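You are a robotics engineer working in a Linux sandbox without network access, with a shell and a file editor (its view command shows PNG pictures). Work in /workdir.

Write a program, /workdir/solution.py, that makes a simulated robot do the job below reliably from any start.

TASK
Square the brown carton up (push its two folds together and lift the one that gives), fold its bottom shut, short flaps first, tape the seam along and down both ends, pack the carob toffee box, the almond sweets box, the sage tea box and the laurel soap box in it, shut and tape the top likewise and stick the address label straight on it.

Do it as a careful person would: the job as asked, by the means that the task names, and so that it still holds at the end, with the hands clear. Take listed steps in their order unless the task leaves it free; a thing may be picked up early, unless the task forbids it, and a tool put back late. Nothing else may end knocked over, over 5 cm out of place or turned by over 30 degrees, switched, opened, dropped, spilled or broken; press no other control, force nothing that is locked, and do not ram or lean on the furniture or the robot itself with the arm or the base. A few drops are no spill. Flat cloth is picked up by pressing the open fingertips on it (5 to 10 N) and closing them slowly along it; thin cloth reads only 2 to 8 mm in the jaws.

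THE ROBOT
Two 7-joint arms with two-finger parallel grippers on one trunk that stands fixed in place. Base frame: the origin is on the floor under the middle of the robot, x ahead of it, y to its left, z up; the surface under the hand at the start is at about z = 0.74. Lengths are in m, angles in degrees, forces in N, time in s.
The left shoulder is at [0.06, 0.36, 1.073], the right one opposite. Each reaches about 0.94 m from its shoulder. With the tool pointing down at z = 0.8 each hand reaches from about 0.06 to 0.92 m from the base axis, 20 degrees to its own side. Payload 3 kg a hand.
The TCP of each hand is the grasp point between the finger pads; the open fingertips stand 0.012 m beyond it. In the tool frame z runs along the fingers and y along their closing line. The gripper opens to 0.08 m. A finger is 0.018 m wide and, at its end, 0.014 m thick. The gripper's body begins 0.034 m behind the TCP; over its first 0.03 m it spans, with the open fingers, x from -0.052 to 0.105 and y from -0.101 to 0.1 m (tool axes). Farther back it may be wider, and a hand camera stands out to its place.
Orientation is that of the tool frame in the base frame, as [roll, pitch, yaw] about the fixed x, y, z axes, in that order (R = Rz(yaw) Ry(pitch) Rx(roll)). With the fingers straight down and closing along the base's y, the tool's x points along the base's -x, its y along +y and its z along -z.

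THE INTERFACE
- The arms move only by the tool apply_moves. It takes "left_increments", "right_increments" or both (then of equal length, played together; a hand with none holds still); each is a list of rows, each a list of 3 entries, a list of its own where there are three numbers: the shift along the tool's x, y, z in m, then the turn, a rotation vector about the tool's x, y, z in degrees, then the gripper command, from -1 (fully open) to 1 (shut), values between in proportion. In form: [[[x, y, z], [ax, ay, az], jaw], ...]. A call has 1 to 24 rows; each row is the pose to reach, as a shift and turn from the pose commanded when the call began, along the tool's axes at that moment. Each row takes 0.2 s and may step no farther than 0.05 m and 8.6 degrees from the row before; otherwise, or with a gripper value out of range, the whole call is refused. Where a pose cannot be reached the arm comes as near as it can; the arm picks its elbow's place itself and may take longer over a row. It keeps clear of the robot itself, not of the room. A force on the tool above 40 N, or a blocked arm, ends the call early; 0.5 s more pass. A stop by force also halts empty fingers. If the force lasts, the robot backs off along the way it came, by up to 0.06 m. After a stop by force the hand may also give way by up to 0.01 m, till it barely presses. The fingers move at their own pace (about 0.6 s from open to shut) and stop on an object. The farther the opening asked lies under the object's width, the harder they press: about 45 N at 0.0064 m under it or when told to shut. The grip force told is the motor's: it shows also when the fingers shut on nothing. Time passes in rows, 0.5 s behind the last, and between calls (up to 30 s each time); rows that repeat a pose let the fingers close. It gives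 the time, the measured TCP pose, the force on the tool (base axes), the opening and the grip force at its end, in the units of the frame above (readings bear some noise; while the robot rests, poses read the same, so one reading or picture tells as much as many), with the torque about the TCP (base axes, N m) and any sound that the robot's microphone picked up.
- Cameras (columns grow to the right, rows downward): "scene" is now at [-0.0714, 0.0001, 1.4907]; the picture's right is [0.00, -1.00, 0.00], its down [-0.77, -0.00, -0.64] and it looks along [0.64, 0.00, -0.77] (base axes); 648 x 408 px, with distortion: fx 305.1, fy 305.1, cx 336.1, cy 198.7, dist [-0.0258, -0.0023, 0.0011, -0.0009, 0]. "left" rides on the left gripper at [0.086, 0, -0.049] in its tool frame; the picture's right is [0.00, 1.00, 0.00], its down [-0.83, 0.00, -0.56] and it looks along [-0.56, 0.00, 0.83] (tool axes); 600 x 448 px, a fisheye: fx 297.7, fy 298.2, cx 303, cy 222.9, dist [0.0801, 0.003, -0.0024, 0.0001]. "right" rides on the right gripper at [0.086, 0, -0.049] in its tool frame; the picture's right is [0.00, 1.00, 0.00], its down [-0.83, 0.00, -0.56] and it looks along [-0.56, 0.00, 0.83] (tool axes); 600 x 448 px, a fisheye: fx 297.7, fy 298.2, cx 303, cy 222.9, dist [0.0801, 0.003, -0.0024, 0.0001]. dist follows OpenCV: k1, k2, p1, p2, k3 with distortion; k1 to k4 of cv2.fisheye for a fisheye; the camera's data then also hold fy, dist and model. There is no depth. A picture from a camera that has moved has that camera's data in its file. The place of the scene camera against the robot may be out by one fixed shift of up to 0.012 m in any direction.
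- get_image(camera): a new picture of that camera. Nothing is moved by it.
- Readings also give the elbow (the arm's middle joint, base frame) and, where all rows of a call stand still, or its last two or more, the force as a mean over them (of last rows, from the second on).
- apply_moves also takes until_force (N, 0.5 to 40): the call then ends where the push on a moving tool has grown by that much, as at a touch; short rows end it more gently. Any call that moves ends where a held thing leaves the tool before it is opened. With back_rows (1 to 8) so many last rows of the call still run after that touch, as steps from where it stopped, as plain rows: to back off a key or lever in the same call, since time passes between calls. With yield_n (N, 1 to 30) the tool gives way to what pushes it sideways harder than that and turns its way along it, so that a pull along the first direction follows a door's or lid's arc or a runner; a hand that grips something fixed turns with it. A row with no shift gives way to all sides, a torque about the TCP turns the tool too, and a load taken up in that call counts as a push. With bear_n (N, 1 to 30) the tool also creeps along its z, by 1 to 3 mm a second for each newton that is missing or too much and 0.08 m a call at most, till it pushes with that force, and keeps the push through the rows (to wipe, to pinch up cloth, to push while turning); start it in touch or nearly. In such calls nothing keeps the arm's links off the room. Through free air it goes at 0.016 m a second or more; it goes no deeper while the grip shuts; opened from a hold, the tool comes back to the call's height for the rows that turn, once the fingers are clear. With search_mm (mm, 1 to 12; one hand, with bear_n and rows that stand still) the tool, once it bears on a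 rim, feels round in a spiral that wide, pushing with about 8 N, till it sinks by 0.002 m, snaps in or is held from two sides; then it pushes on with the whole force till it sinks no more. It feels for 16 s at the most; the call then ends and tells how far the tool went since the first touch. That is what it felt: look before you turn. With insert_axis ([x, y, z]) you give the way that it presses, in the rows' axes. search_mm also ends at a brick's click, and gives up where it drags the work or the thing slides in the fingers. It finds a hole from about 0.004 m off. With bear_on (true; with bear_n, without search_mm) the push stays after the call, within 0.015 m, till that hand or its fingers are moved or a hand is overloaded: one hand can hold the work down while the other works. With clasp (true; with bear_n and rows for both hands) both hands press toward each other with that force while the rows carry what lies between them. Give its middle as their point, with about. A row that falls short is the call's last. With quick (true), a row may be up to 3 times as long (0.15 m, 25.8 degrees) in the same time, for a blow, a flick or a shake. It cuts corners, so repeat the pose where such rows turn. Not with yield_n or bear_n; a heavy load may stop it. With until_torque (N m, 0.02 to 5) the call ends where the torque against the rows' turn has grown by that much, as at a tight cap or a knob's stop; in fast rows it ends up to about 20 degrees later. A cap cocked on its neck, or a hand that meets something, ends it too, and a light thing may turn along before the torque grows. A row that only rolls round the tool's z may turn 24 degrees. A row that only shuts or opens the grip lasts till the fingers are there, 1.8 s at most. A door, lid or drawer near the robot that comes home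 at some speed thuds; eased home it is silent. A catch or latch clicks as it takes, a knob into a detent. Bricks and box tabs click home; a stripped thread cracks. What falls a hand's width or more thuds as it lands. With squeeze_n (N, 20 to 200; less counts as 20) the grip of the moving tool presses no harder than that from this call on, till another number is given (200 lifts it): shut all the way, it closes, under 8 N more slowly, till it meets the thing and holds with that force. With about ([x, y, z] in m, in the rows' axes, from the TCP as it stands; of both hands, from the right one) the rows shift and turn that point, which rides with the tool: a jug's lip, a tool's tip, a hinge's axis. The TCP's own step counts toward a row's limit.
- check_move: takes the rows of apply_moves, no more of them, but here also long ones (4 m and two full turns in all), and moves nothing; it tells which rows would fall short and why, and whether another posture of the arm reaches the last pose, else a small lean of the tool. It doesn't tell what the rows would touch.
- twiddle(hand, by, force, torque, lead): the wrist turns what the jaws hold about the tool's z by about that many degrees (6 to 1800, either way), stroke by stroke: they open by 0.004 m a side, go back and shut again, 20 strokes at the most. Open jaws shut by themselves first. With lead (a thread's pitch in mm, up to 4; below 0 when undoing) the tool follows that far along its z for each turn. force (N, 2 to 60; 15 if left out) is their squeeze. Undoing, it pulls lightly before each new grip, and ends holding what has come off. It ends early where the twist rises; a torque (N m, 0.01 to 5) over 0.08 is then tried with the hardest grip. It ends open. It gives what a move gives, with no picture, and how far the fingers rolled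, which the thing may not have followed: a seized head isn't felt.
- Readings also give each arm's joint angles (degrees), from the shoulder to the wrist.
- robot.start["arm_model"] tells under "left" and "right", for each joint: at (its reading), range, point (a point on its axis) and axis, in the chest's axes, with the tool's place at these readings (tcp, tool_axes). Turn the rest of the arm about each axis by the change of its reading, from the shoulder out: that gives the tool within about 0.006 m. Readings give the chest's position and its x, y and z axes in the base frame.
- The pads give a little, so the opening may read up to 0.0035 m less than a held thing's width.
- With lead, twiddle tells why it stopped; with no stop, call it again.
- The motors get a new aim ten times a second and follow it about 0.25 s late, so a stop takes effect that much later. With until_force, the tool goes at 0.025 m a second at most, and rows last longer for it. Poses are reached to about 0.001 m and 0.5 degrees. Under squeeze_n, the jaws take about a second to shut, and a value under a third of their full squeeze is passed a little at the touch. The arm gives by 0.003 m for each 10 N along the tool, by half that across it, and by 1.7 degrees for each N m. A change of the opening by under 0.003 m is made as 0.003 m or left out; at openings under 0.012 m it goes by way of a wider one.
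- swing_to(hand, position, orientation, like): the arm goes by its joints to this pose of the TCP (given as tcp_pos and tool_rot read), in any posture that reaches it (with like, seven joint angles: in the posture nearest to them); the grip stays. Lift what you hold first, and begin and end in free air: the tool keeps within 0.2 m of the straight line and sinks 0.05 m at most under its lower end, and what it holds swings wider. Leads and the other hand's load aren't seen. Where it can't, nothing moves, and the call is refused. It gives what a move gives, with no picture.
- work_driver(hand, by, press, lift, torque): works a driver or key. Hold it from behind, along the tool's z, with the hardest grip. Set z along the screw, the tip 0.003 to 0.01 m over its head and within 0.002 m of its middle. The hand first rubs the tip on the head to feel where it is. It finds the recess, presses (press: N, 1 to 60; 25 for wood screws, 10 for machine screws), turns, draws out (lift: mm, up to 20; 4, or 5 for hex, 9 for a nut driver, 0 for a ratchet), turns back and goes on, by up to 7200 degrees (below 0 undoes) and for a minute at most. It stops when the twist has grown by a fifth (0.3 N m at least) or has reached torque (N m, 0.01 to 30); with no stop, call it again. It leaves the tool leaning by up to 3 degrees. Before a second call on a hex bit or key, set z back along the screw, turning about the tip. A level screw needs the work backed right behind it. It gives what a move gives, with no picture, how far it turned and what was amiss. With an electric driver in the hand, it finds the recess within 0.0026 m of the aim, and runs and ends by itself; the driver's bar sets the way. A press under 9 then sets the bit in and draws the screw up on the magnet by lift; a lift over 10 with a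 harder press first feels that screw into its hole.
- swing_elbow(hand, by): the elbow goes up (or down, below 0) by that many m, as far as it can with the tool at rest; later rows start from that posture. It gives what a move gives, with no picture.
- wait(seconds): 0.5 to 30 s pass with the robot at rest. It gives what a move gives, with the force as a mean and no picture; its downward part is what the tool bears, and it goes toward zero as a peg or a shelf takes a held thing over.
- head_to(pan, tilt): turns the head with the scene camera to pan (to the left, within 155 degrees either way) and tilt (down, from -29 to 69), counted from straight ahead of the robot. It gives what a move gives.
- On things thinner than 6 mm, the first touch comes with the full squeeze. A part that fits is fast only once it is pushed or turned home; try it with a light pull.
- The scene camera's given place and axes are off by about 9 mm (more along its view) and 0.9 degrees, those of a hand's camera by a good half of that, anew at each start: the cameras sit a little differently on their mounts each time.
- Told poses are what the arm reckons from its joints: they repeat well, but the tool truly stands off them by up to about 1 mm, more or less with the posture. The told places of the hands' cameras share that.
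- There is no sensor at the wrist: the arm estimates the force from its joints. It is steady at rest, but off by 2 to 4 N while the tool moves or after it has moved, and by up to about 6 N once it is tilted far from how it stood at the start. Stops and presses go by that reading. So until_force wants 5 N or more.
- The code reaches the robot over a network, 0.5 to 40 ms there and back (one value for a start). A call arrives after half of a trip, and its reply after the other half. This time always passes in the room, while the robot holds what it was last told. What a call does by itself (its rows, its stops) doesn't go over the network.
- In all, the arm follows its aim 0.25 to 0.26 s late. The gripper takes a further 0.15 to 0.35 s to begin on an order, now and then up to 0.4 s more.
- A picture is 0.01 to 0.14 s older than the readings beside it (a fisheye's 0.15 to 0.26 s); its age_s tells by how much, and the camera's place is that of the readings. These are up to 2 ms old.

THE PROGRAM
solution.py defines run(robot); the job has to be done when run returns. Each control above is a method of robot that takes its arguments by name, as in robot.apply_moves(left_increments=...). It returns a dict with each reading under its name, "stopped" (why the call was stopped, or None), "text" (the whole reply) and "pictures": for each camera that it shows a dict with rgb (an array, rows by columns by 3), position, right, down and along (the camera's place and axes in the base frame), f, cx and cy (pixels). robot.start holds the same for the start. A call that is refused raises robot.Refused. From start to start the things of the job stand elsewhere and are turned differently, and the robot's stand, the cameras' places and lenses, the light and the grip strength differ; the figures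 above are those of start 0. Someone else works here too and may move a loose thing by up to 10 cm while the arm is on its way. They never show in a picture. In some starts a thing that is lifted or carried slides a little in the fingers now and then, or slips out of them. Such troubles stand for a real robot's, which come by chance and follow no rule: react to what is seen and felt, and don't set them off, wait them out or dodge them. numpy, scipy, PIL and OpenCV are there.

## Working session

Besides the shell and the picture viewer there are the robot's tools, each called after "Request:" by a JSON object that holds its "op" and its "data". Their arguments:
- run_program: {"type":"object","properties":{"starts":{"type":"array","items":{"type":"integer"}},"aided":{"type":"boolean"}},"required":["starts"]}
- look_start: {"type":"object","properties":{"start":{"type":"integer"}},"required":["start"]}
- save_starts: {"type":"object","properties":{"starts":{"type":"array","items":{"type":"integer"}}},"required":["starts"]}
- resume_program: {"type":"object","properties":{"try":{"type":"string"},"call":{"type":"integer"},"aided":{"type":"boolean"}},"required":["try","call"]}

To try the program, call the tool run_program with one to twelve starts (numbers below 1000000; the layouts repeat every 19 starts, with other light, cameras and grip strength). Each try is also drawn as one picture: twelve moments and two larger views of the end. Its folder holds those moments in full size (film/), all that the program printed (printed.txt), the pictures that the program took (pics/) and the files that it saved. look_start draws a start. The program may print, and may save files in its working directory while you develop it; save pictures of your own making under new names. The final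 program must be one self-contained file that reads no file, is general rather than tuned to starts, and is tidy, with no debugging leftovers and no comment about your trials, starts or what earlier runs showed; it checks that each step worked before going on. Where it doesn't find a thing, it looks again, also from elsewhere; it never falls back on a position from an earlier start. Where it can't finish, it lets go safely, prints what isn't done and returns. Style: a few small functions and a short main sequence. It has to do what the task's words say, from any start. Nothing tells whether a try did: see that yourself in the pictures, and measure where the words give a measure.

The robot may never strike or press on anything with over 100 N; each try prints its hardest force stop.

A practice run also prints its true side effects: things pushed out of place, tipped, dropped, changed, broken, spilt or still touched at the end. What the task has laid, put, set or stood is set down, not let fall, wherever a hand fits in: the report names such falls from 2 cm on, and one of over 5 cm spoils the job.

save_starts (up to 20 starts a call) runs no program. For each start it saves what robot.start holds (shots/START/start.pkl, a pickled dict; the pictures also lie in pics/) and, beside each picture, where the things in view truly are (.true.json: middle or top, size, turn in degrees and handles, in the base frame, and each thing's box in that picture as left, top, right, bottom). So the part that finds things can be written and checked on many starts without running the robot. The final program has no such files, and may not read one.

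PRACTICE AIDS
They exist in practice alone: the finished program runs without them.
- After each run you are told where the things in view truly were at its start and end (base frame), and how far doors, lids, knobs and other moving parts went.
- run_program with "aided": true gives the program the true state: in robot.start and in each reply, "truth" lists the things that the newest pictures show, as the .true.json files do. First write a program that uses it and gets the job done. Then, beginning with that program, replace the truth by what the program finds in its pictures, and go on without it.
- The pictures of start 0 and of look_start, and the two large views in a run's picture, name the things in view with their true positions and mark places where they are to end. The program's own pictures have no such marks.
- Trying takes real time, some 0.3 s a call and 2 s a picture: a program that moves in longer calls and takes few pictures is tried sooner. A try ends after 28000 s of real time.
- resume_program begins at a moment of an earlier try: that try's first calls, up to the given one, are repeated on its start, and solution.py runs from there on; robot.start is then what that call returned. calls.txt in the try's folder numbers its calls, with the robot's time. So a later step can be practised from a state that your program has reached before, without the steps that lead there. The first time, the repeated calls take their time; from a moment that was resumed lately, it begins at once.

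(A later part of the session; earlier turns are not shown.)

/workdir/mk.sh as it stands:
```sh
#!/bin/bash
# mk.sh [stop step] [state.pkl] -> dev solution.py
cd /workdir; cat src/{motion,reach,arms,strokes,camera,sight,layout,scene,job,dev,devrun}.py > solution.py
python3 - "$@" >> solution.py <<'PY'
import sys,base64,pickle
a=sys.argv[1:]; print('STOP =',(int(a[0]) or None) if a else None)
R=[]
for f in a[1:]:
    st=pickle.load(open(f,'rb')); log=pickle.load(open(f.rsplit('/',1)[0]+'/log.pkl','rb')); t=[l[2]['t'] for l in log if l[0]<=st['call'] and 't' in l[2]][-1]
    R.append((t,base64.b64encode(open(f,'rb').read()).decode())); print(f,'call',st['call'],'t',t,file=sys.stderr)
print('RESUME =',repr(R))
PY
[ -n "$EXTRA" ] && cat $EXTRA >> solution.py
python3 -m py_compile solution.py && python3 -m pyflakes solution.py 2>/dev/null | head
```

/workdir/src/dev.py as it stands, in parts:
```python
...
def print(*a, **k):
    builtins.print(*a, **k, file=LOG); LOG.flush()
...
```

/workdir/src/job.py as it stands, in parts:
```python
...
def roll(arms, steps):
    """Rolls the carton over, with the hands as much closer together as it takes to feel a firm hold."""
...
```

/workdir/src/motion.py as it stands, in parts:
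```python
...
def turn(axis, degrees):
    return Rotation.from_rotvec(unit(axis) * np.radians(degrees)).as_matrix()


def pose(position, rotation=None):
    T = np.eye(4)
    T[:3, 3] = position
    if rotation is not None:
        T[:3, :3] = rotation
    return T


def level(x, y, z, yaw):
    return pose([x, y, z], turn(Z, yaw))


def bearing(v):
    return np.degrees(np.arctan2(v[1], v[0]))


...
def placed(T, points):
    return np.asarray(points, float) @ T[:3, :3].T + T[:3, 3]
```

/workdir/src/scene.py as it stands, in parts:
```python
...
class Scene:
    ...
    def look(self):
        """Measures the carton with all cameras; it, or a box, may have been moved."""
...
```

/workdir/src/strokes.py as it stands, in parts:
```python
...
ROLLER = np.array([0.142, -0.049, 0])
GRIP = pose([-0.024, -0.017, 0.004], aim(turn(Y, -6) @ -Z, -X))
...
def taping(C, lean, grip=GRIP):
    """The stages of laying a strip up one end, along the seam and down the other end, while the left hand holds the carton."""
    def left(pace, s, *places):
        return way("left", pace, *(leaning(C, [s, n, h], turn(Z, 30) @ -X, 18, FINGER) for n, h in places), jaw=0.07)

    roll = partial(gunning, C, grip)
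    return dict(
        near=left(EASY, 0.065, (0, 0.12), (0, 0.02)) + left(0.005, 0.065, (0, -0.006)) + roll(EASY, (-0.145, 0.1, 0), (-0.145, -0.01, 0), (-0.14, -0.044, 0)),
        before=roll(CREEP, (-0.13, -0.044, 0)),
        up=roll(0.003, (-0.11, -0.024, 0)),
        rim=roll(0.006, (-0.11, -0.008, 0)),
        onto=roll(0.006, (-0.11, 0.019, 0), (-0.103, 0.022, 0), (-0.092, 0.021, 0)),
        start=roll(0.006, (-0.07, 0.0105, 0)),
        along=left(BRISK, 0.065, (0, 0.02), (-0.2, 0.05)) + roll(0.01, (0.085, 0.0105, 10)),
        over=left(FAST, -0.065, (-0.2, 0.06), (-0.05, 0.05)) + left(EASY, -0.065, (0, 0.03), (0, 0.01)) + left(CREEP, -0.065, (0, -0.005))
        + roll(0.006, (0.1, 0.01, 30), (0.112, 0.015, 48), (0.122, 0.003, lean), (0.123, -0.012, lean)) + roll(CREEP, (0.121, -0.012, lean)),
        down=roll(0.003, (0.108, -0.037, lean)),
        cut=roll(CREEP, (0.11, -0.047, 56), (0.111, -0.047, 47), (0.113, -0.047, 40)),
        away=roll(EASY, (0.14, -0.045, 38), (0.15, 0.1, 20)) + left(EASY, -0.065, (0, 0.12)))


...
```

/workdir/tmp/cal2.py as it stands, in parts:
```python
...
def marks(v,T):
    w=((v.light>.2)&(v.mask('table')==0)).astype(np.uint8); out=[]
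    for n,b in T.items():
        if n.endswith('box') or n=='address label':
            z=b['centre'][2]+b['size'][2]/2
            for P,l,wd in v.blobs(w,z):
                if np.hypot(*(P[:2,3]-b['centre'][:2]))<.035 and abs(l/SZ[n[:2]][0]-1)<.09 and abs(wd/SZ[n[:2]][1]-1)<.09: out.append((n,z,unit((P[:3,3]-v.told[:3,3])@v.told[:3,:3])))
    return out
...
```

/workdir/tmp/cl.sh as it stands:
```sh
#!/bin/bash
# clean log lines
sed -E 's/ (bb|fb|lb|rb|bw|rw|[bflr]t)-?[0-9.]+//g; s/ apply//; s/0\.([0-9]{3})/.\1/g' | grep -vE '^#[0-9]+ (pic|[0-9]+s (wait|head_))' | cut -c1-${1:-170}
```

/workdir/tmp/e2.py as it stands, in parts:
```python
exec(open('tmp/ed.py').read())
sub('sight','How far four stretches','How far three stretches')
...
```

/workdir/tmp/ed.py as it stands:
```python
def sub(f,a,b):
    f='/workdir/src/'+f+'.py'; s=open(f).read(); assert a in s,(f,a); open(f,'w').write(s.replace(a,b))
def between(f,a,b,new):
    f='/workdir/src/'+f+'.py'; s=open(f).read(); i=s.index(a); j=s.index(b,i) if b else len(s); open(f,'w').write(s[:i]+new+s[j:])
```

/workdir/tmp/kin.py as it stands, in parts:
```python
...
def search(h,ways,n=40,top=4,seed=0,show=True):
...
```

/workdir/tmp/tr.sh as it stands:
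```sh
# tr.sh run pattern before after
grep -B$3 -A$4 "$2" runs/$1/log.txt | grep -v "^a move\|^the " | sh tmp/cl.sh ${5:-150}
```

```bash
cd /workdir; for r in 087_start55 087_start60 085_start49; do echo == $r; grep -E "bench|^STEP (7|15)" runs/$r/log.txt; sh tmp/tr.sh $r "FAILED the tape does not go" 22 0 170; done
```

```text
== 087_start55
  bench (0.440,-0.280,-137) lean 56 of 56 7s
STEP 7 tape call 272 t 416.8
STEP 15 tape call 538 t 840.8
  push 3.9 [107 0 -12] C [427 -284 833]
#607 936s R[.259 -.441 .943] F[-3.5 -1.9 -3.4] w22 lw87.5
  push 6.4 [105 0 -12] C [427 -284 833]
#608 937s R[.260 -.440 .943] F[-4.4 -2.7 -2.5] w22 lw87.5
  push 7.1 [103 0 -12] C [427 -284 833]
#609 939s R[.262 -.439 .919] F[-4.5 -2.6 -3.0] w22 lw87.4
  push 7.0 [108 0 -37] C [432 -280 833]
#610 940s R[.263 -.438 .918] F[-5.0 -4.0 -3.0] w22 lw87.4
  push 7.7 [106 0 -37] C [432 -280 833]
#611 940s R[.264 -.436 .919] F[-5.0 -3.3 -3.3] w22 lw87.4
  push 8.5 [104 0 -37] C [432 -280 833]
#612 941s R[.266 -.434 .918] F[-4.7 -2.1 -4.5] w23 lw87.4
  push 9.7 [102 0 -37] C [432 -280 833]
#613 942s R[.267 -.434 .918] F[-6.4 -3.1 -3.7] w23 lw87.4
  push 11.0 [100 0 -37] C [432 -280 833]
#614 942s R[.269 -.432 .918] F[-5.7 -3.3 -3.7] w23 lw87.4
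  push 11.3 [98 0 -37] C [432 -280 833]
#615 943s R[.270 -.430 .918] F[-5.7 -3.0 -4.1] w24 lw87.4
  push 13.2 [96 0 -37] C [432 -280 833]
#616 947s R[.296 -.407 .938] F[-5.4 -4.1 -0.9] w24 lw87.4
#617 950s R[.312 -.393 1.104] F[0.6 1.2 -3.3] w24 lw87.4
#618 952s L[.489 -.230 .968] F[1.1 0.5 0.2] w70 lw87.4
  FAILED the tape does not go down the end run:1950 insist:1462 tape:1750 lay:1720 ['3.40 l0r0'] [0.95, 0.82, 0.68, 0.9]
== 087_start60
  bench (0.440,-0.220,-137) lean 62 of 62 7s
STEP 7 tape call 275 t 430.1
STEP 15 tape call 534 t 840.5
  push -1.1 [115 -0 -12] C [439 -209 833]
#608 941s R[.258 -.379 .929] F[0.2 -2.1 -1.7] w22 lw87.5
  push -1.2 [113 -0 -12] C [439 -209 833]
#609 942s R[.259 -.378 .929] F[-1.7 -3.6 -1.9] w22 lw87.5
  push 1.7 [111 -0 -12] C [439 -209 833]
#610 942s R[.260 -.377 .929] F[-4.6 -4.8 -1.0] w22 lw87.6
  push 5.1 [109 -0 -12] C [439 -209 833]
#611 943s R[.261 -.376 .929] F[-5.1 -4.7 -2.0] w22 lw87.6
  push 6.2 [107 -0 -12] C [439 -209 833]
#612 944s R[.263 -.374 .929] F[-3.5 -4.2 -1.9] w23 lw87.6
  push 6.6 [105 -0 -12] C [439 -209 833]
#613 946s R[.265 -.373 .904] F[-5.8 -4.2 -1.3] w23 lw87.5
  push 8.5 [108 0 -37] C [443 -205 833]
#614 947s R[.265 -.372 .904] F[-5.3 -5.1 -1.3] w23 lw87.5
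  push 10.0 [106 0 -37] C [443 -205 833]
#615 947s R[.267 -.371 .904] F[-5.3 -4.6 -0.7] w24 lw87.5
  push 11.1 [104 -0 -37] C [443 -205 833]
#616 948s R[.269 -.369 .904] F[-5.1 -5.0 -0.7] w24 lw87.5
  push 12.3 [102 0 -37] C [443 -205 833]
#617 952s R[.305 -.336 .938] F[-2.3 -3.1 -0.3] w24 lw87.5
#618 955s R[.320 -.322 1.104] F[-0.7 -0.2 -1.5] w24 lw87.5
#619 957s L[.495 -.160 .968] F[-0.2 -0.2 -0.2] w70 lw87.5
  FAILED the tape does not go down the end run:1950 insist:1462 tape:1750 lay:1720 ['3.59 l0r0'] [0.88, 0.91, 0.47, 0.9]
== 085_start49
  bench (0.460,-0.200,-143) lean 56 of 56 10s
STEP 7 tape call 281 t 448.9
STEP 15 return_gun call 725 t 1169.7
  push -0.5 [115 0 -12] C [465 -186 833]
#628 1013s R[.279 -.329 .942] F[1.7 0.1 -5.7] w22
  push -0.2 [113 0 -12] C [465 -186 833]
#629 1013s R[.280 -.329 .942] F[-0.2 -2.4 -4.7] w22
  push 2.8 [111 0 -12] C [465 -186 833]
#630 1014s R[.280 -.328 .942] F[-3.3 -4.5 -3.4] w22
  push 5.0 [109 0 -12] C [465 -186 833]
#631 1015s R[.282 -.327 .942] F[-3.2 -2.2 -4.8] w22
  push 5.5 [107 0 -12] C [465 -186 833]
#632 1016s R[.283 -.326 .942] F[-3.0 -4.8 -3.0] w22
  push 6.2 [105 0 -12] C [465 -186 833]
#633 1016s R[.285 -.325 .942] F[-5.1 -6.6 -3.6] w22
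  push 8.7 [103 0 -12] C [465 -186 833]
#634 1019s R[.286 -.323 .917] F[-3.0 -3.0 -3.6] w23
  push 9.6 [108 0 -37] C [470 -182 833]
#635 1019s R[.287 -.323 .916] F[-4.9 -4.3 -2.2] w23
  push 10.7 [106 -0 -37] C [470 -182 833]
#636 1020s R[.289 -.322 .917] F[-3.3 -5.5 -3.0] w23
  push 12.0 [104 0 -37] C [470 -182 833]
#637 1024s R[.318 -.300 .936] F[-4.3 -4.7 -3.5] w23 heard: snap
#638 1027s R[.335 -.288 1.102] F[2.9 -0.5 -5.7] w23
#639 1029s L[.525 -.145 .967] F[-0.7 1.6 -1.0] w70 lw87.5
  FAILED the tape does not go down the end run:1910 insist:1442 tape:1725 lay:1695 ['3.57 l0r0'] [0.94, 0.87, 0.53, 0.81]
```

```bash
cd /workdir && cat > tmp/h1.py <<'E'
import sys,re
for r in sys.argv[1:]:
    L=open(f'runs/{r}/log.txt').read().split('\n'); on=False; out=[]; last=''
    for l in L:
        if l.startswith('STEP'):
            if out: print(r,' '.join(out)); out=[]
            on=' tape ' in l
        if not on: continue
        m=re.search(r'push \S+ \[(\S+) \S+ (\S+)\]',l)
        if m: last=m.group(1)+','+m.group(2)
        if 'heard' in l: out.append('%s@%s(%s)'%(l.split()[0],last,l.split('heard:')[1].strip().replace('rip','r').replace('snap','S').replace(', ','').replace(' ','')))
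        if 'FAILED' in l: out.append('FAILED')
E
python3 tmp/h1.py 087_start55 087_start60 085_start49 087_start50 087_start51 087_start52 087_start53; grep -B45 "FAILED the tape does not go" runs/087_start55/log.txt | head -24| sh tmp/cl.sh 150
```

```text
087_start55 #306@-112,-44(r) #307@-112,-44(r) #310@-110,0(r) #319@-92,12(r) #321@-92,12(rrr) #330@117,-12(r) #333@111,-12(r) #335@107,-12(r) #336@107,-12(S)
087_start55 #570@-114,-44(r) #576@-102,-44(Sr) #577@-102,-44(r) #581@-110,4(r) #591@-92,10(r) #593@-92,10(rr) #597@-92,10(S) FAILED #668@-114,-44(r) #672@-106,-44(Sr) #673@-106,-44(r) #677@-110,4(r) #687@-92,10(r) #689@-92,10(rrrr) #701@111,-12(r) #705@103,-12(rr) #706@103,-12(SrrS)
087_start60 #314@-106,-44(r) #315@-106,-44(r) #319@-110,4(r) #329@-92,10(r) #331@-92,10(rrr) #343@111,-12(r) #345@107,-12(r) #346@105,-12(r) #348@105,-12(S)
087_start60 #568@-112,-44(r) #573@-102,-44(Sr) #574@-102,-44(r) #593@-92,7(r) #596@-92,3(r) #598@-92,3(rr) #602@-92,3(S) FAILED #623@102,-37(thudstoppedinrow21(righthand):theheldthingleftthetool;thecommandedposeisnowthemeasuredone) FAILED #663@-114,-44(r) #666@-108,-44(Sr) #667@-108,-44(r) #671@-110,4(r) #678@-92,13(r) #680@-92,13(rrr) #684@-92,13(r) #691@113,-12(r) #693@109,-12(rSr) #695@109,-12(S)
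085_start49 #320@-106,-44(r) #321@-106,-44(r) #325@-110,4(r) #332@-92,13(r) #334@-92,13(rrr) #346@111,-12(r) #349@105,-12(r) #350@103,-12(r) #351@103,-12(S)
085_start49 #601@-112,-44(r) #604@-106,-44(Sr) #605@-106,-44(r) #609@-110,4(r) #616@-92,13(r) #618@-92,13(rrr) #622@-92,13(r) #637@104,-37(S) FAILED #687@-114,-44(r) #690@-108,-44(Sr) #691@-108,-44(r) #695@-110,4(r) #702@-92,13(r) #704@-92,13(rrr) #708@-92,13(r) #715@113,-12(r) #717@109,-12(r) #719@105,-12(rSr) #720@105,-12(rS)
087_start50 #275@-102,-44(r) #276@-102,-44(r) #280@-110,4(r) #289@-92,12(r) #290@-92,10(r) #292@-92,10(rrr) #305@109,-12(r) #307@105,-12(r) #308@103,-12(r) #309@103,-12(S)
087_start50 #573@-114,-44(r) #577@-106,-44(Sr) #578@-106,-44(r) #582@-110,4(r) #588@-92,15(r) #590@-92,15(rrrr) #602@111,-12(r) #605@105,-12(rr) #606@105,-12(SrS)
087_start51 FAILED FAILED #347@-114,-44(r) #352@-104,-44(r) #369@-92,9(r) #371@-92,6(r) #373@-92,6(rrr) #386@109,-12(r) #389@103,-12(r) #392@103,-12(S)
087_start51 #616@-114,-44(r) #620@-106,-44(Sr) #621@-106,-44(r) #633@-92,13(r) #635@-92,12(r) #636@-92,12(rrr) #649@109,-12(r) #651@105,-12(r) #652@103,-12(rSr) #653@103,-12(r) #655@103,-12(S)
087_start52 #278@-104,-44(r) #279@-104,-44(r) #283@-110,4(r) #293@-92,10(r) #295@-92,10(rrr) #306@113,-12(r) #310@105,-12(r) #311@103,-12(r) #312@103,-12(S)
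087_start52 #592@-112,-44(r) #596@-104,-44(Sr) #597@-104,-44(r) #601@-110,4(r) #608@-92,13(r) #610@-92,13(rrrr) #622@111,-12(r) #625@105,-12(rr) #626@105,-12(SrS)
087_start53 #274@-102,-44(r) #275@-102,-44(r) #279@-110,4(r) #290@-92,10(r) #292@-92,7(r) #294@-92,7(rrr) #308@107,-12(r) #309@105,-12(r) #311@101,-12(r) #313@101,-12(S)
087_start53 #544@-114,-44(r) #549@-104,-44(Sr) #550@-104,-44(r) #554@-110,4(r) #564@-92,10(r) #566@-92,10(rrr) #580@107,-12(r) #582@103,-12(rSr) #584@103,-12(S)
#591 906s R[.504 -.217 1.015] F[0.9 2.4 6.3] w22 lw87.5 heard: rip
#592 910s L[.242 -.186 .898] F[0.9 0.0 -0.1] w70 lw87.5
#593 914s R[.368 -.342 1.019] F[1.1 3.1 11.2] w22 lw87.5 heard: rip, rip
#594 919s L[.439 -.208 .898] F[1.7 0.8 -0.6] w70 lw87.5
#595 920s L[.473 -.244 .858] F[-0.5 -0.3 0.5] w70 lw87.5
#596 922s L[.473 -.244 .849] F[-1.6 4.6 10.1] w70 lw87.5
#597 927s R[.269 -.432 .986] F[1.1 1.5 -4.6] w22 lw87.5 heard: snap
#598 929s R[.248 -.452 .943] F[0.3 1.6 -3.3] w22 lw87.5
#599 930s R[.249 -.451 .943] F[0.4 1.4 -3.4] w22 lw87.5
  push 0.0 [121 0 -12] C [427 -284 833]
#600 931s R[.251 -.450 .943] F[0.1 1.1 -3.5] w22 lw87.5
  push 1.3 [119 0 -12] C [427 -284 833]
#601 932s R[.252 -.448 .943] F[0.8 1.5 -4.0] w22 lw87.5
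  push 1.5 [117 0 -12] C [427 -284 833]
#602 932s R[.253 -.447 .944] F[1.1 1.5 -3.8] w22 lw87.5
  push 0.5 [115 0 -12] C [427 -284 833]
#603 933s R[.254 -.446 .944] F[1.0 1.5 -4.0] w22 lw87.4
  push 0.6 [113 0 -12] C [427 -284 833]
#604 934s R[.256 -.444 .943] F[0.5 1.2 -3.8] w22 lw87.4
  push 0.4 [111 0 -12] C [427 -284 833]
#605 934s R[.257 -.443 .943] F[-0.1 0.8 -4.2] w22 lw87.4
  push 0.9 [109 0 -12] C [427 -284 833]
#606 935s R[.258 -.442 .943] F[-2.3 -1.1 -4.0] w22 lw87.4
  push 3.9 [107 0 -12] C [427 -284 833]
```

```bash
cd /workdir && cat > tmp/e.py <<'E'
exec(open('tmp/ed.py').read())
sub('strokes','roll(0.01, (0.085, 0.0105, 10))','roll(0.01, (0.08, 0.0105, 10))')
sub('strokes','roll(0.006, (0.1, 0.01, 30), (0.112, 0.015, 48), (0.122, 0.003, lean)','roll(0.006, (0.093, 0.0105, 30), (0.106, 0.017, 48), (0.122, 0.005, lean)')
E
python3 tmp/e.py; ./mk.sh 16 runs/087_start55/state15.pkl runs/087_start60/state15.pkl
```

```text
runs/087_start55/state15.pkl call 538 t 840.8
runs/087_start60/state15.pkl call 534 t 840.5
```

```bash
cd /workdir && ./mk.sh 16 runs/087_start55/state15.pkl
```

```text
runs/087_start55/state15.pkl call 538 t 840.8
```

Request:
{"op": "resume_program", "data": {"try": "087_start55", "call": 538, "aided": true}}

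```text
start 55: the program ran to its end; ended at 1127 s after 169 calls; force stops 0; side effects: none; picture: runs/091_start55/film.png
truly, at the start (base frame, m): brown carton middle [0.445, -0.275, 0.742], turned -10.0 degrees; carob toffee box middle [0.316, -0.119, 0.756], turned -73.0 degrees; brown carton inside top [0.439, -0.314, 0.818], turned -10.0 degrees; almond sweets box middle [0.314, 0.08, 0.758], turned -41.0 degrees; sage tea box middle [0.409, -0.029, 0.76], turned -81.0 degrees; laurel soap box middle [0.425, 0.098, 0.755], turned 120.0 degrees; address label middle [0.558, -0.043, 0.815], turned -103.0 degrees; brown carton left bottom flap middle [0.407, -0.35, 0.748], turned to 0.0 degrees (shut 90.0, open 0.0); brown carton front bottom flap middle [0.431, -0.358, 0.742], turned to 0.0 degrees (shut 90.0, open 0.0); brown carton left wall middle [0.421, -0.271, 0.748], turned to 2.0 degrees (shut 90.0, open 0.0); brown carton left top flap middle [0.434, -0.192, 0.748], turned to 0.0 degrees (shut 90.0, open 0.0); brown carton back bottom flap middle [0.579, -0.383, 0.751], turned to 0.0 degrees (shut 90.0, open 0.0); brown carton front top flap middle [0.46, -0.193, 0.742], turned to 0.0 degrees (shut 90.0, open 0.0); brown carton back wall middle [0.593, -0.301, 0.751], turned to 178.0 degrees (shut 90.0, open 0.0); brown carton back top flap middle [0.607, -0.218, 0.751], turned to 0.0 degrees (shut 90.0, open 0.0); label feeder middle [0.583, -0.049, 0.777], turned -103.0 degrees
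truly, at the end (base frame, m): brown carton middle [0.377, -0.213, 0.787], turned 38.0 degrees; address label middle [0.558, -0.043, 0.815], turned -103.0 degrees; brown carton back top flap middle [0.454, -0.299, 0.833], turned to 90.3 degrees (shut 90.0, open 0.0); brown carton left top flap middle [0.377, -0.31, 0.829], turned to 90.0 degrees (shut 90.0, open 0.0); red tape gun middle [0.517, -0.633, 0.769], turned 12.0 degrees; brown carton back wall middle [0.478, -0.329, 0.787], turned to 92.6 degrees (shut 90.0, open 0.0); brown carton front top flap middle [0.401, -0.243, 0.833], turned to 90.3 degrees (shut 90.0, open 0.0); brown carton left wall middle [0.348, -0.335, 0.787], turned to 87.4 degrees (shut 90.0, open 0.0); brown carton right top flap middle [0.478, -0.233, 0.829], turned to 90.0 degrees (shut 90.0, open 0.0)
truly, parts that move: brown carton left bottom flap turns from 90 (shut) to 0 (open) degrees: 0 at the start, -0.2 to 108.3 on the way, 89.7 at the end; brown carton front bottom flap turns from 90 (shut) to 0 (open) degrees: 0 at the start, -45.2 to 90.3 on the way, 90.1 at the end; brown carton left wall turns from 90 (shut) to 0 (open) degrees: 2 at the start, 2 to 133.7 on the way, 87.4 at the end; brown carton left top flap turns from 90 (shut) to 0 (open) degrees: 0 at the start, 0 to 92.5 on the way, 90 at the end; brown carton back bottom flap turns from 90 (shut) to 0 (open) degrees: 0 at the start, -45.4 to 90.4 on the way, 90 at the end; brown carton front top flap turns from 90 (shut) to 0 (open) degrees: 0 at the start, -59.2 to 90.3 on the way, 90.3 at the end; brown carton back wall turns from 90 (shut) to 0 (open) degrees: 178 at the start, 46.3 to 178 on the way, 92.6 at the end; brown carton back top flap turns from 90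 (shut) to 0 (open) degrees: 0 at the start, -67.9 to 90.3 on the way, 90.3 at the end
DONE ['the tape does not go down the end']
```

```bash
cd /workdir && ./mk.sh 16 runs/087_start60/state15.pkl
```

```text
runs/087_start60/state15.pkl call 534 t 840.5
```

Request:
{"op": "resume_program", "data": {"try": "087_start60", "call": 534, "aided": true}}

```text
start 60: the program ran to its end; ended at 1109 s after 174 calls; force stops 0; side effects: none; picture: runs/092_start60/film.png
truly, at the start (base frame, m): brown carton middle [0.405, -0.175, 0.742], turned -90.0 degrees; carob toffee box middle [0.282, -0.033, 0.756], turned -5.0 degrees; brown carton inside top [0.365, -0.175, 0.818], turned -90.0 degrees; almond sweets box middle [0.29, 0.152, 0.758], turned -76.0 degrees; sage tea box middle [0.442, 0.012, 0.76], turned -52.0 degrees; laurel soap box middle [0.468, 0.212, 0.755], turned -92.0 degrees; address label middle [0.535, 0.08, 0.815], turned -90.0 degrees; label feeder middle [0.561, 0.08, 0.777], turned -90.0 degrees; brown carton back top flap middle [0.489, -0.325, 0.751], turned to 0.0 degrees (shut 90.0, open 0.0); brown carton back wall middle [0.405, -0.325, 0.751], turned to 178.0 degrees (shut 90.0, open 0.0); brown carton back bottom flap middle [0.321, -0.325, 0.751], turned to 0.0 degrees (shut 90.0, open 0.0); brown carton front top flap middle [0.489, -0.175, 0.742], turned to 0.0 degrees (shut 90.0, open 0.0); brown carton left top flap middle [0.485, -0.15, 0.748], turned to 0.0 degrees (shut 90.0, open 0.0); brown carton left wall middle [0.405, -0.15, 0.748], turned to 2.0 degrees (shut 90.0, open 0.0); brown carton front bottom flap middle [0.321, -0.175, 0.742], turned to 0.0 degrees (shut 90.0, open 0.0); red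 tape gun middle [0.444, -0.556, 0.769], turned 10.0 degrees
truly, at the end (base frame, m): brown carton middle [0.369, -0.158, 0.787], turned 40.0 degrees; address label middle [0.535, 0.08, 0.815], turned -90.0 degrees; red tape gun middle [0.449, -0.557, 0.769], turned 11.0 degrees; brown carton back top flap middle [0.449, -0.242, 0.833], turned to 90.3 degrees (shut 90.0, open 0.0); brown carton left top flap middle [0.372, -0.255, 0.829], turned to 90.0 degrees (shut 90.0, open 0.0); brown carton back wall middle [0.473, -0.271, 0.787], turned to 92.5 degrees (shut 90.0, open 0.0); brown carton left wall middle [0.344, -0.28, 0.787], turned to 87.5 degrees (shut 90.0, open 0.0)
truly, parts that move: brown carton back top flap turns from 90 (shut) to 0 (open) degrees: 0 at the start, -67.1 to 90.3 on the way, 90.3 at the end; brown carton back wall turns from 90 (shut) to 0 (open) degrees: 178 at the start, 46.5 to 178 on the way, 92.5 at the end; brown carton back bottom flap turns from 90 (shut) to 0 (open) degrees: 0 at the start, -45.4 to 90.3 on the way, 90 at the end; brown carton front top flap turns from 90 (shut) to 0 (open) degrees: 0 at the start, -59.8 to 90.3 on the way, 90.3 at the end; brown carton left top flap turns from 90 (shut) to 0 (open) degrees: 0 at the start, 0 to 91.6 on the way, 90 at the end; brown carton left wall turns from 90 (shut) to 0 (open) degrees: 2 at the start, 2 to 133.5 on the way, 87.5 at the end; brown carton front bottom flap turns from 90 (shut) to 0 (open) degrees: 0 at the start, -45.2 to 90.3 on the way, 90 at the end; brown carton left bottom flap turns from 90 (shut) to 0 (open) degrees: 0 at the start, -0.1 to 105.6 on the way, 89.7 at the end
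DONE ['the tape does not go down the end', 'a move was stopped (stopped in row 20 (right hand): the held']
```

```bash
cd /workdir && ls runs | tail -3; sed -i 's/^    for l in L:/    for l in L+["STEP"]:/' tmp/h1.py; python3 tmp/h1.py $(ls runs | tail -2)
```

```text
090_start54
091_start55
092_start60
091_start55 #34@-114,-44(r) #37@-108,-44(Sr) #38@-108,-44(r) #42@-110,4(r) #45@-92,18(r) #47@-92,18(rrr) #66@102,-37(S) FAILED #117@-116,-44(r) #120@-110,-44(Sr) #121@-110,-44(r) #125@-110,4(r) #132@-92,13(r) #134@-92,13(rrr) #138@-92,13(r) #143@117,-12(r) #147@109,-12(rr) #148@109,-12(SrS)
092_start60 #42@-112,-44(r) #45@-106,-44(Sr) #46@-106,-44(r) #54@-92,18(r) #56@-92,15(r) #58@-92,15(rrr) #77@102,-37(S) FAILED #82@102,-37(thudstoppedinrow20(righthand):theheldthingleftthetool;thecommandedposeisnowthemeasuredone) FAILED #123@-114,-44(r) #126@-108,-44(Sr) #127@-108,-44(r) #131@-110,4(r) #137@-92,15(r) #139@-92,15(rrr) #143@-92,15(r) #150@113,-12(r) #152@109,-12(r) #153@107,-12(rSr) #155@107,-12(S)
```

```bash
cd /workdir; awk '/^#38 /{f=1} /^#69 /{f=0} f' runs/091_start55/log.txt | cut -c1-150 | sed -E 's/0\.([0-9]{3})/.\1/g; s/ apply//' ; echo; awk '/^#121 /{f=1} /^#149 /{f=0} f' runs/091_start55/log.txt | sh tmp/cl.sh 110
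```

```text
#38 895s R[.540 -.183 .991] F[4.0 5.1 -4.4] w22 bb90.0 bt89.3 bw92.5 ft90.1 lb89.7 lt89.8 lw87.5 rb89.7 rt89.8 rw87.5 heard: rip
  push 5.8 [-110 -0 -8] C [432 -278 833]
#39 896s R[.540 -.183 .995] F[4.7 5.1 -4.2] w22 bb90.0 bt89.3 bw92.5 ft90.1 lb89.7 lt89.8 lw87.5 rb89.7 rt89.8 rw87.5
  push 6.2 [-110 -0 -4] C [432 -278 833]
#40 897s R[.540 -.183 .999] F[4.8 4.7 -3.7] w22 bb90.0 bt89.4 bw92.5 ft90.1 lb89.7 lt89.8 lw87.5 rb89.7 rt89.8 rw87.5
  push 5.0 [-110 -0 -0] C [432 -278 833]
#41 898s R[.540 -.183 1.004] F[3.9 3.4 -2.5] w22 bb90.0 bt89.4 bw92.5 ft90.1 lb89.7 lt89.8 lw87.5 rb89.7 rt89.8 rw87.5
  push 3.3 [-110 -0 4] C [432 -278 833]
#42 899s R[.525 -.196 1.016] F[0.1 1.4 -3.2] w22 bb90.0 bt89.4 bw92.5 ft90.1 lb89.7 lt89.8 lw87.5 rb89.7 rt89.8 rw87.5 heard: rip
  push 0.0 [-92 -0 21] C [432 -278 829]
  push 0.0 [-92 -0 21] C [432 -278 829]
#43 900s R[.525 -.196 1.015] F[0.5 1.5 -0.2] w22 bb90.0 bt90.1 bw92.5 ft90.1 lb89.7 lt89.8 lw87.5 rb89.7 rt89.8 rw87.5
  push 2.7 [-92 -0 19] C [432 -278 829]
#44 901s R[.526 -.196 1.015] F[1.2 1.6 5.8] w22 bb90.0 bt90.3 bw92.5 ft90.3 lb89.7 lt90.0 lw87.5 rb89.7 rt90.0 rw87.5
  push 8.4 [-92 -0 18] C [432 -278 829]
#45 902s R[.510 -.210 1.014] F[0.2 2.1 7.0] w22 bb90.0 bt90.3 bw92.5 ft90.3 lb89.7 lt90.0 lw87.5 rb89.7 rt90.0 rw87.5 heard: rip
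#46 906s L[.248 -.180 .897] F[0.7 -0.3 -0.4] w70 bb90.0 bt90.3 bw92.5 ft90.3 lb89.7 lt90.0 lw87.5 rb89.7 rt90.0 rw87.5
#47 910s R[.378 -.333 1.018] F[1.9 2.4 12.3] w22 bb90.0 bt90.3 bw92.5 ft90.3 lb89.7 lt90.0 lw87.5 rb89.7 rt90.0 rw87.5 heard: rip, rip, rip
#48 914s L[.444 -.202 .897] F[1.2 -0.1 0.1] w70 bb90.0 bt90.3 bw92.5 ft90.3 lb89.7 lt90.0 lw87.5 rb89.7 rt90.0 rw87.5
#49 916s L[.478 -.239 .858] F[1.8 0.5 1.1] w70 bb90.0 bt90.3 bw92.5 ft90.3 lb89.7 lt90.0 lw87.5 rb89.7 rt90.0 rw87.5
#50 918s L[.478 -.239 .849] F[-2.1 3.5 13.3] w70 bb90.0 bt90.3 bw92.5 ft90.3 lb89.7 lt90.0 lw87.5 rb89.7 rt90.0 rw87.5
#51 923s R[.280 -.422 .986] F[0.8 2.6 -4.1] w22 bb90.0 bt90.3 bw92.5 ft90.3 lb89.7 lt90.0 lw87.5 rb89.7 rt90.0 rw87.5
#52 926s R[.255 -.447 .942] F[0.8 0.3 -4.3] w22 bb90.0 bt90.3 bw92.5 ft90.3 lb89.7 lt90.0 lw87.5 rb89.7 rt90.0 rw87.5
#53 926s R[.256 -.445 .942] F[1.2 1.1 -4.2] w22 bb90.0 bt90.3 bw92.5 ft90.3 lb89.7 lt90.0 lw87.5 rb89.7 rt90.0 rw87.5
  push 0.0 [121 -0 -12] C [432 -278 833]
#54 927s R[.258 -.444 .942] F[1.3 1.2 -3.9] w22 bb90.0 bt90.3 bw92.5 ft90.3 lb89.7 lt90.0 lw87.5 rb89.7 rt90.0 rw87.5
  push -0.9 [119 -0 -12] C [432 -278 833]
#55 928s R[.259 -.443 .942] F[1.3 1.5 -4.0] w22 bb90.0 bt90.3 bw92.5 ft90.3 lb89.7 lt90.0 lw87.5 rb89.7 rt90.0 rw87.5
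  push -1.7 [117 -0 -12] C [432 -278 833]
#56 929s R[.261 -.441 .942] F[0.4 2.4 -4.1] w22 bb90.0 bt90.3 bw92.5 ft90.3 lb89.7 lt90.0 lw87.5 rb89.7 rt90.0 rw87.5
  push -1.7 [115 -0 -12] C [432 -278 833]
#57 929s R[.261 -.440 .941] F[-0.4 1.8 -4.1] w22 bb90.0 bt90.3 bw92.5 ft90.3 lb89.7 lt90.0 lw87.5 rb89.7 rt90.0 rw87.5
  push -0.7 [113 -0 -12] C [432 -278 833]
#58 930s R[.263 -.439 .942] F[-3.0 -0.9 -4.0] w22 bb90.0 bt90.3 bw92.5 ft90.3 lb89.7 lt90.0 lw87.5 rb89.7 rt90.0 rw87.5
  push 3.3 [111 -0 -12] C [432 -278 833]
#59 931s R[.263 -.439 .942] F[-3.7 -2.1 -3.6] w22 bb90.0 bt90.3 bw92.5 ft90.3 lb89.7 lt90.0 lw87.5 rb89.7 rt90.0 rw87.5
  push 4.7 [109 -0 -12] C [432 -278 833]
#60 931s R[.264 -.437 .942] F[-4.1 -2.9 -3.6] w22 bb90.0 bt90.3 bw92.5 ft90.3 lb89.7 lt90.0 lw87.5 rb89.7 rt90.0 rw87.5
  push 6.0 [107 -0 -12] C [432 -278 833]
#61 932s R[.266 -.436 .941] F[-4.8 -2.7 -3.3] w22 bb90.0 bt90.3 bw92.5 ft90.3 lb89.7 lt90.0 lw87.5 rb89.7 rt90.0 rw87.5
  push 6.5 [105 -0 -12] C [432 -278 833]
#62 934s R[.267 -.434 .917] F[-4.6 -3.3 -4.5] w22 bb90.0 bt90.3 bw92.5 ft90.3 lb89.7 lt90.0 lw87.5 rb89.7 rt90.0 rw87.5
  push 7.3 [108 -0 -37] C [436 -274 833]
#63 935s R[.269 -.433 .916] F[-5.5 -3.9 -4.0] w23 bb90.0 bt90.3 bw92.5 ft90.3 lb89.7 lt90.0 lw87.5 rb89.7 rt90.0 rw87.5
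  push 9.8 [106 -0 -37] C [436 -274 833]
#64 936s R[.270 -.431 .917] F[-5.5 -3.5 -3.1] w23 bb90.0 bt90.3 bw92.5 ft90.3 lb89.7 lt90.0 lw87.5 rb89.7 rt90.0 rw87.5
  push 11.0 [104 -0 -37] C [436 -274 833]
#65 937s R[.272 -.430 .917] F[-4.6 -2.7 -4.0] w23 bb90.0 bt90.3 bw92.5 ft90.3 lb89.7 lt90.0 lw87.5 rb89.7 rt90.0 rw87.5
  push 12.8 [102 -0 -37] C [436 -274 833]
#66 940s R[.298 -.406 .936] F[-2.4 -0.8 -3.8] w23 bb90.0 bt90.3 bw92.5 ft90.3 lb89.7 lt90.0 lw87.5 rb89.7 rt90.0 rw87.5 heard: snap
#67 944s R[.314 -.392 1.103] F[0.1 2.0 -4.1] w23 bb90.0 bt90.3 bw92.5 ft90.3 lb89.7 lt90.0 lw87.5 rb89.7 rt90.0 rw87.5
#68 946s L[.488 -.230 .967] F[0.1 1.2 -0.9] w70 bb90.0 bt90.3 bw92.5 ft90.3 lb89.7 lt90.0 lw87.5 rb89.7 rt90.0 rw87.5
  FAILED the tape does not go down the end run:1969 insist:1470 tape:1769 lay:1739 ['3.39 l0r0'] [0.92]
the tape does not go down the end

#121 1044s R[.543 -.185 .991] F[5.2 5.1 -3.2] w22 lw87.4 heard: rip
  push 6.3 [-110 0 -8] C [428 -271 833]
#122 1045s R[.543 -.185 .995] F[4.3 4.7 -4.8] w22 lw87.4
  push 6.9 [-110 0 -4] C [428 -271 833]
#123 1046s R[.543 -.185 .999] F[5.2 4.8 -4.0] w22 lw87.4
  push 6.3 [-110 0 0] C [428 -271 833]
#124 1046s R[.543 -.185 1.004] F[3.5 4.4 -1.3] w22 lw87.4
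  push 4.0 [-110 0 4] C [428 -271 833]
#125 1047s R[.542 -.186 1.007] F[1.5 3.8 -2.2] w22 lw87.4 heard: rip
  push 1.4 [-110 0 8] C [428 -271 833]
#126 1049s R[.528 -.198 1.020] F[-0.1 1.9 -3.2] w22 lw87.4
  push 0.6 [-92 -0 21] C [428 -271 833]
  push 0.0 [-92 -0 21] C [428 -271 833]
#127 1050s R[.527 -.198 1.018] F[-0.2 2.1 -3.5] w22 lw87.4
  push -0.3 [-92 -0 19] C [428 -271 833]
#128 1050s R[.527 -.197 1.018] F[0.1 2.0 -3.5] w22 lw87.4
  push -0.4 [-92 -0 18] C [428 -271 833]
#129 1051s R[.527 -.197 1.016] F[0.6 2.0 -3.6] w22 lw87.4
  push -0.0 [-92 -0 16] C [428 -271 833]
#130 1052s R[.527 -.197 1.015] F[0.7 1.7 -0.9] w22 lw87.4
  push 2.7 [-92 -0 15] C [428 -271 833]
#131 1052s R[.527 -.197 1.014] F[1.2 1.7 3.3] w22 lw87.4
  push 6.7 [-92 -0 13] C [428 -271 833]
#132 1054s R[.510 -.211 1.015] F[1.8 2.0 6.5] w22 lw87.4 heard: rip
#133 1058s L[.251 -.160 .897] F[2.0 0.2 0.0] w70 lw87.4
#134 1062s R[.371 -.323 1.018] F[1.3 3.0 12.2] w22 lw87.4 heard: rip, rip, rip
#135 1066s L[.445 -.196 .897] F[1.5 0.0 -0.3] w70 lw87.4
#136 1068s L[.477 -.235 .858] F[0.4 0.2 0.7] w70 lw87.4
#137 1069s L[.477 -.236 .849] F[-1.6 4.3 12.3] w70 lw87.4
#138 1074s R[.267 -.406 .987] F[0.7 2.2 -4.1] w22 lw87.4 heard: rip
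#139 1077s R[.239 -.427 .943] F[0.1 1.6 -4.6] w22 lw87.4
#140 1078s R[.241 -.426 .942] F[-0.2 1.2 -4.8] w22 lw87.4
  push 0.0 [121 0 -12] C [428 -271 833]
#141 1079s R[.242 -.425 .943] F[-0.6 0.3 -4.7] w22 lw87.4
  push -0.4 [119 0 -12] C [428 -271 833]
#142 1079s R[.244 -.424 .943] F[-0.4 0.6 -4.4] w22 lw87.4
  push 0.5 [117 -0 -12] C [428 -271 833]
#143 1080s R[.246 -.423 .943] F[-1.6 -1.6 -3.6] w22 lw87.4 heard: rip
  push 2.7 [115 -0 -12] C [428 -271 833]
#144 1081s R[.246 -.422 .943] F[-3.2 -1.8 -4.0] w22 lw87.4
  push 3.9 [113 -0 -12] C [428 -271 833]
#145 1082s R[.247 -.421 .942] F[-4.4 -3.0 -3.8] w22 lw87.4
  push 6.0 [111 -0 -12] C [428 -271 833]
#146 1082s R[.248 -.420 .942] F[-4.6 -3.4 -3.6] w22 lw87.4
  push 7.0 [109 -0 -12] C [428 -271 833]
#147 1085s R[.250 -.418 .918] F[-4.8 -3.3 -3.3] w22 lw87.4 heard: rip, rip
#148 1088s R[.277 -.397 .936] F[-1.8 -0.8 -3.5] w22 lw87.4 heard: snap, rip, snap
```

```bash
cd /workdir && cat > tmp/h2.py <<'E'
exec(open('tmp/lib.py').read())
import re
def true_carton(tr):
    t=tr['brown carton']; yaw=t['yaw']; n=turn(Z,yaw)[:,1]
    c=np.array(t['centre']); o=tr.get('back wall')
    return c,yaw
for r in sys.argv[1:]:
    log=pickle.load(open(f'runs/{r}/log.pkl','rb')); L=open(f'runs/{r}/log.txt').read().split('\n')
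    byn={l[0]:l[2] for l in log}; tr={}; T={}
    for n,name,o in log:
        for t in o.get('truth',[]): tr[t['name']]=t
        T[n]=dict(tr)
    call=0; marks=[]; look=''
    for k,l in enumerate(L):
        m=re.match(r'#(\d+)',l)
        if m: call=int(m.group(1))
        if l.startswith('  look'): look=re.search(r'look (\w+).*(err\[.*\] yaw\S+)',l); look=look and look.group(1)[:3]+' '+look.group(2)
        if re.search(r'push \S+ \[-110 \S+ -8\]',l): marks.append([call,look])
        if re.search(r'push \S+ \[121 ',l): marks[-1].append(call)
        if 'FAILED the tape does not go' in l: marks[-1].append('FAIL')
    for m in marks:
        if len(m)<3: continue
        out=[]
        for n in (m[0],m[2]):
            o=byn[n]; t=T[n]['brown carton']; H=pose(o['right_tcp_pos'],Rotation.from_euler('xyz',o['right_tool_rot'],degrees=True).as_matrix())
            G=H@np.linalg.inv(GRIP); p=placed(G,ROLLER); F=level(*t['centre'],t['yaw']); q=placed(np.linalg.inv(F),p)
            g=T[n].get('red tape gun'); gc=placed(np.linalg.inv(G),g['centre']) if g else np.zeros(3)
            out.append('n%+5.1f gun%s'%(1000*(abs(q[1])-.077),(1000*gc).round().astype(int)))
        print(r,m[1],*out,*m[3:])
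E
OMP_NUM_THREADS=1 python3 tmp/h2.py 091_start55 092_start60 $(cd runs; ls -d 087_* 085_*) 2>&1 | grep -v " bot "
```

```text
091_start55 top err[2 0] yaw0.1 n +1.7 gun[3 1 0] n+17.3 gun[4 0 0] FAIL
091_start55 top err[3 -1] yaw0.5 n +2.1 gun[ 3  1 -1] n +0.3 gun[4 0 0]
092_start60 top err[4 1] yaw-0.6 n +0.7 gun[ 4  1 -1] n+19.2 gun[ 4  0 -1] FAIL
092_start60 top err[3 -1] yaw-0.5 n -0.3 gun[ 4  1 -1] n +1.8 gun[ 4  0 -1]
085_start38 top err[4 -1] yaw0.5 n -0.5 gun[3 0 0] n -4.6 gun[3 1 0]
085_start38 top err[2 -0] yaw0.8 n -0.7 gun[ 3  0 -1] n -4.2 gun[ 3  1 -1]
085_start40 top err[3 -1] yaw0.0 n -0.4 gun[ 4  1 -1] n +2.3 gun[ 3  0 -2]
085_start43 top err[5 -0] yaw0.2 n -0.6 gun[ 3  1 -1] n -1.4 gun[3 0 0]
085_start44 top err[4 1] yaw0.5 n -1.5 gun[3 1 0] n +9.5 gun[4 0 0]
085_start44 top err[3 -0] yaw-0.1 n -1.5 gun[ 3  0 -1] n -1.5 gun[4 0 0]
085_start44 top err[4 1] yaw0.3 n -0.2 gun[2 1 0] n -2.2 gun[ 4  0 -1]
085_start44 top err[3 0] yaw-0.4 n -3.6 gun[ 3  1 -1] n -2.2 gun[3 0 0]
085_start45 top err[2 1] yaw0.3 n -2.5 gun[ 3  0 -1] n +0.5 gun[3 0 0]
085_start46 top err[5 2] yaw-0.5 n -5.5 gun[ 3  1 -1] n -1.9 gun[ 5  0 -1]
085_start47 top err[4 2] yaw-0.1 n -3.7 gun[ 3  1 -1] n -4.5 gun[ 3  0 -1]
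085_start48 top err[3 1] yaw0.1 n -2.6 gun[3 2 0] n -4.3 gun[ 4  0 -1]
085_start49 top err[4 2] yaw-0.7 n -3.5 gun[4 1 0] n+15.6 gun[3 0 1] FAIL
085_start49 top err[4 3] yaw0.3 n -5.0 gun[4 0 0] n -3.4 gun[4 0 0]
087_start50 top err[5 2] yaw0.2 n -2.4 gun[3 1 0] n -3.9 gun[3 0 0]
087_start51 top err[3 2] yaw-0.3 n -3.7 gun[3 2 0] n -2.7 gun[ 4  0 -1]
087_start52 top err[5 -1] yaw0.7 n +1.6 gun[ 3  1 -1] n -0.2 gun[4 1 0]
087_start53 top err[5 2] yaw-0.3 n -4.0 gun[ 3  1 -1] n -2.6 gun[ 4  0 -1]
087_start55 top err[3 1] yaw0.2 n +0.3 gun[3 1 0] n+22.5 gun[4 0 1] FAIL
087_start55 top err[2 -0] yaw-1.1 n -4.9 gun[ 3  1 -1] n -0.2 gun[4 0 0]
087_start56 top err[4 3] yaw0.4 n -4.5 gun[3 1 0] n -5.4 gun[ 4  0 -1]
087_start57 top err[4 1] yaw0.1 n -1.4 gun[4 1 0] n -2.3 gun[3 0 0]
087_start58 top err[5 -0] yaw0.9 n +1.3 gun[4 1 1] n -1.0 gun[3 0 0]
087_start59 top err[4 3] yaw-0.4 n -4.8 gun[3 1 0] n -3.7 gun[3 0 0]
087_start60 top err[3 0] yaw-0.5 n +1.7 gun[ 4  2 -1] n+27.7 gun[ 6  0 -1] FAIL
087_start60 top err[3 -0] yaw-1.6 n -3.9 gun[ 4  1 -1] n +2.1 gun[ 3  0 -1]
```

```bash
cd /workdir && cat > tmp/h3.py <<'E'
exec(open('tmp/lib.py').read())
r,a,b=sys.argv[1],int(sys.argv[2]),int(sys.argv[3])
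log=pickle.load(open(f'runs/{r}/log.pkl','rb')); last=None; F0=None
for n,name,o in log:
    t={x['name']:x for x in o.get('truth',[])}.get('brown carton')
    if t and a<=n<=b and 'right_tcp_pos' in o:
        F=level(*t['centre'],t['yaw'])@pose([0,-.077,0])
        if F0 is None: F0=F
        D=np.linalg.inv(F0)@F; cur=(round(D[0,3]*1000),round(D[1,3]*1000),round(bearing(D[:,0]),1))
        H=pose(o['right_tcp_pos'],Rotation.from_euler('xyz',o['right_tool_rot'],degrees=True).as_matrix())
        p=placed(np.linalg.inv(F0)@H@np.linalg.inv(GRIP),ROLLER); l=placed(np.linalg.inv(F0),o['left_tcp_pos'])
        if cur!=last: print(n,cur,'roller',(p*1000).round(),'FR',np.round(np.array(o['right_force'])@F0[:3,:3],1),'left',(l*1000).round(),'FL',np.round(np.array(o['left_force'])@F0[:3,:3],1))
        last=cur
E
export OMP_NUM_THREADS=1; python3 tmp/h3.py 091_start55 20 68; echo; python3 tmp/h3.py 091_start55 105 149; echo;  python3 tmp/h3.py 087_start60 555 619; echo; python3 tmp/h3.py 087_start50 560 608
```

```text
22 (0, 0, np.float64(0.0)) roller [147.  -1. 147.] FR [ 1.5  0.4 -5. ] left [-65. -17.  83.] FL [ 0.8 -1.8  5.1]
61 (1, -1, np.float64(0.0)) roller [-110.  -17.   32.] FR [-5.4  0.9 -3.3] left [63. -8. 62.] FL [ 1.   3.9 13.3]

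106 (0, 0, np.float64(0.0)) roller [148.   2. 147.] FR [ 0.9  1.1 -3.3] left [-68.  -3.  80.] FL [ 0.7 -0.3  0.2]
119 (-1, -1, np.float64(0.0)) roller [119.  -3.   2.] FR [ 7.3  0.7 -5.1] left [-68.  -4.  62.] FL [ 0.2  3.1 12.2]
146 (-2, -1, np.float64(-1.0)) roller [-114.   -1.   33.] FR [-5.7  0.3 -3.6] left [63. -5. 62.] FL [ 1.8  4.6 12.6]

555 (0, 0, np.float64(0.0)) roller [154.  -1. 146.] FR [ 0.8 -1.7 -2.9] left [-61. -26.  83.] FL [-0.6 -3.2  4.5]
568 (-1, -1, np.float64(0.0)) roller [121.  -1.   2.] FR [ 3.6 -0.5 -2.1] left [-61. -26.  66.] FL [ 0.5  7.8 20.6]
580 (-1, -2, np.float64(0.0)) roller [99. -4. 72.] FR [ 6.9 -0.2 -0.8] left [-61. -26.  65.] FL [-0.7  5.8 19.3]

561 (0, 0, np.float64(0.0)) roller [147.   2. 147.] FR [-5.4  2.3 -1.5] left [-64.  -1.  83.] FL [-1.6 -0.1  6.9]
605 (-1, -1, np.float64(-1.0)) roller [-110.    5.    8.] FR [-10.9   1.2  -2.7] left [62. -1. 62.] FL [ 0.4  1.9 14.2]
```

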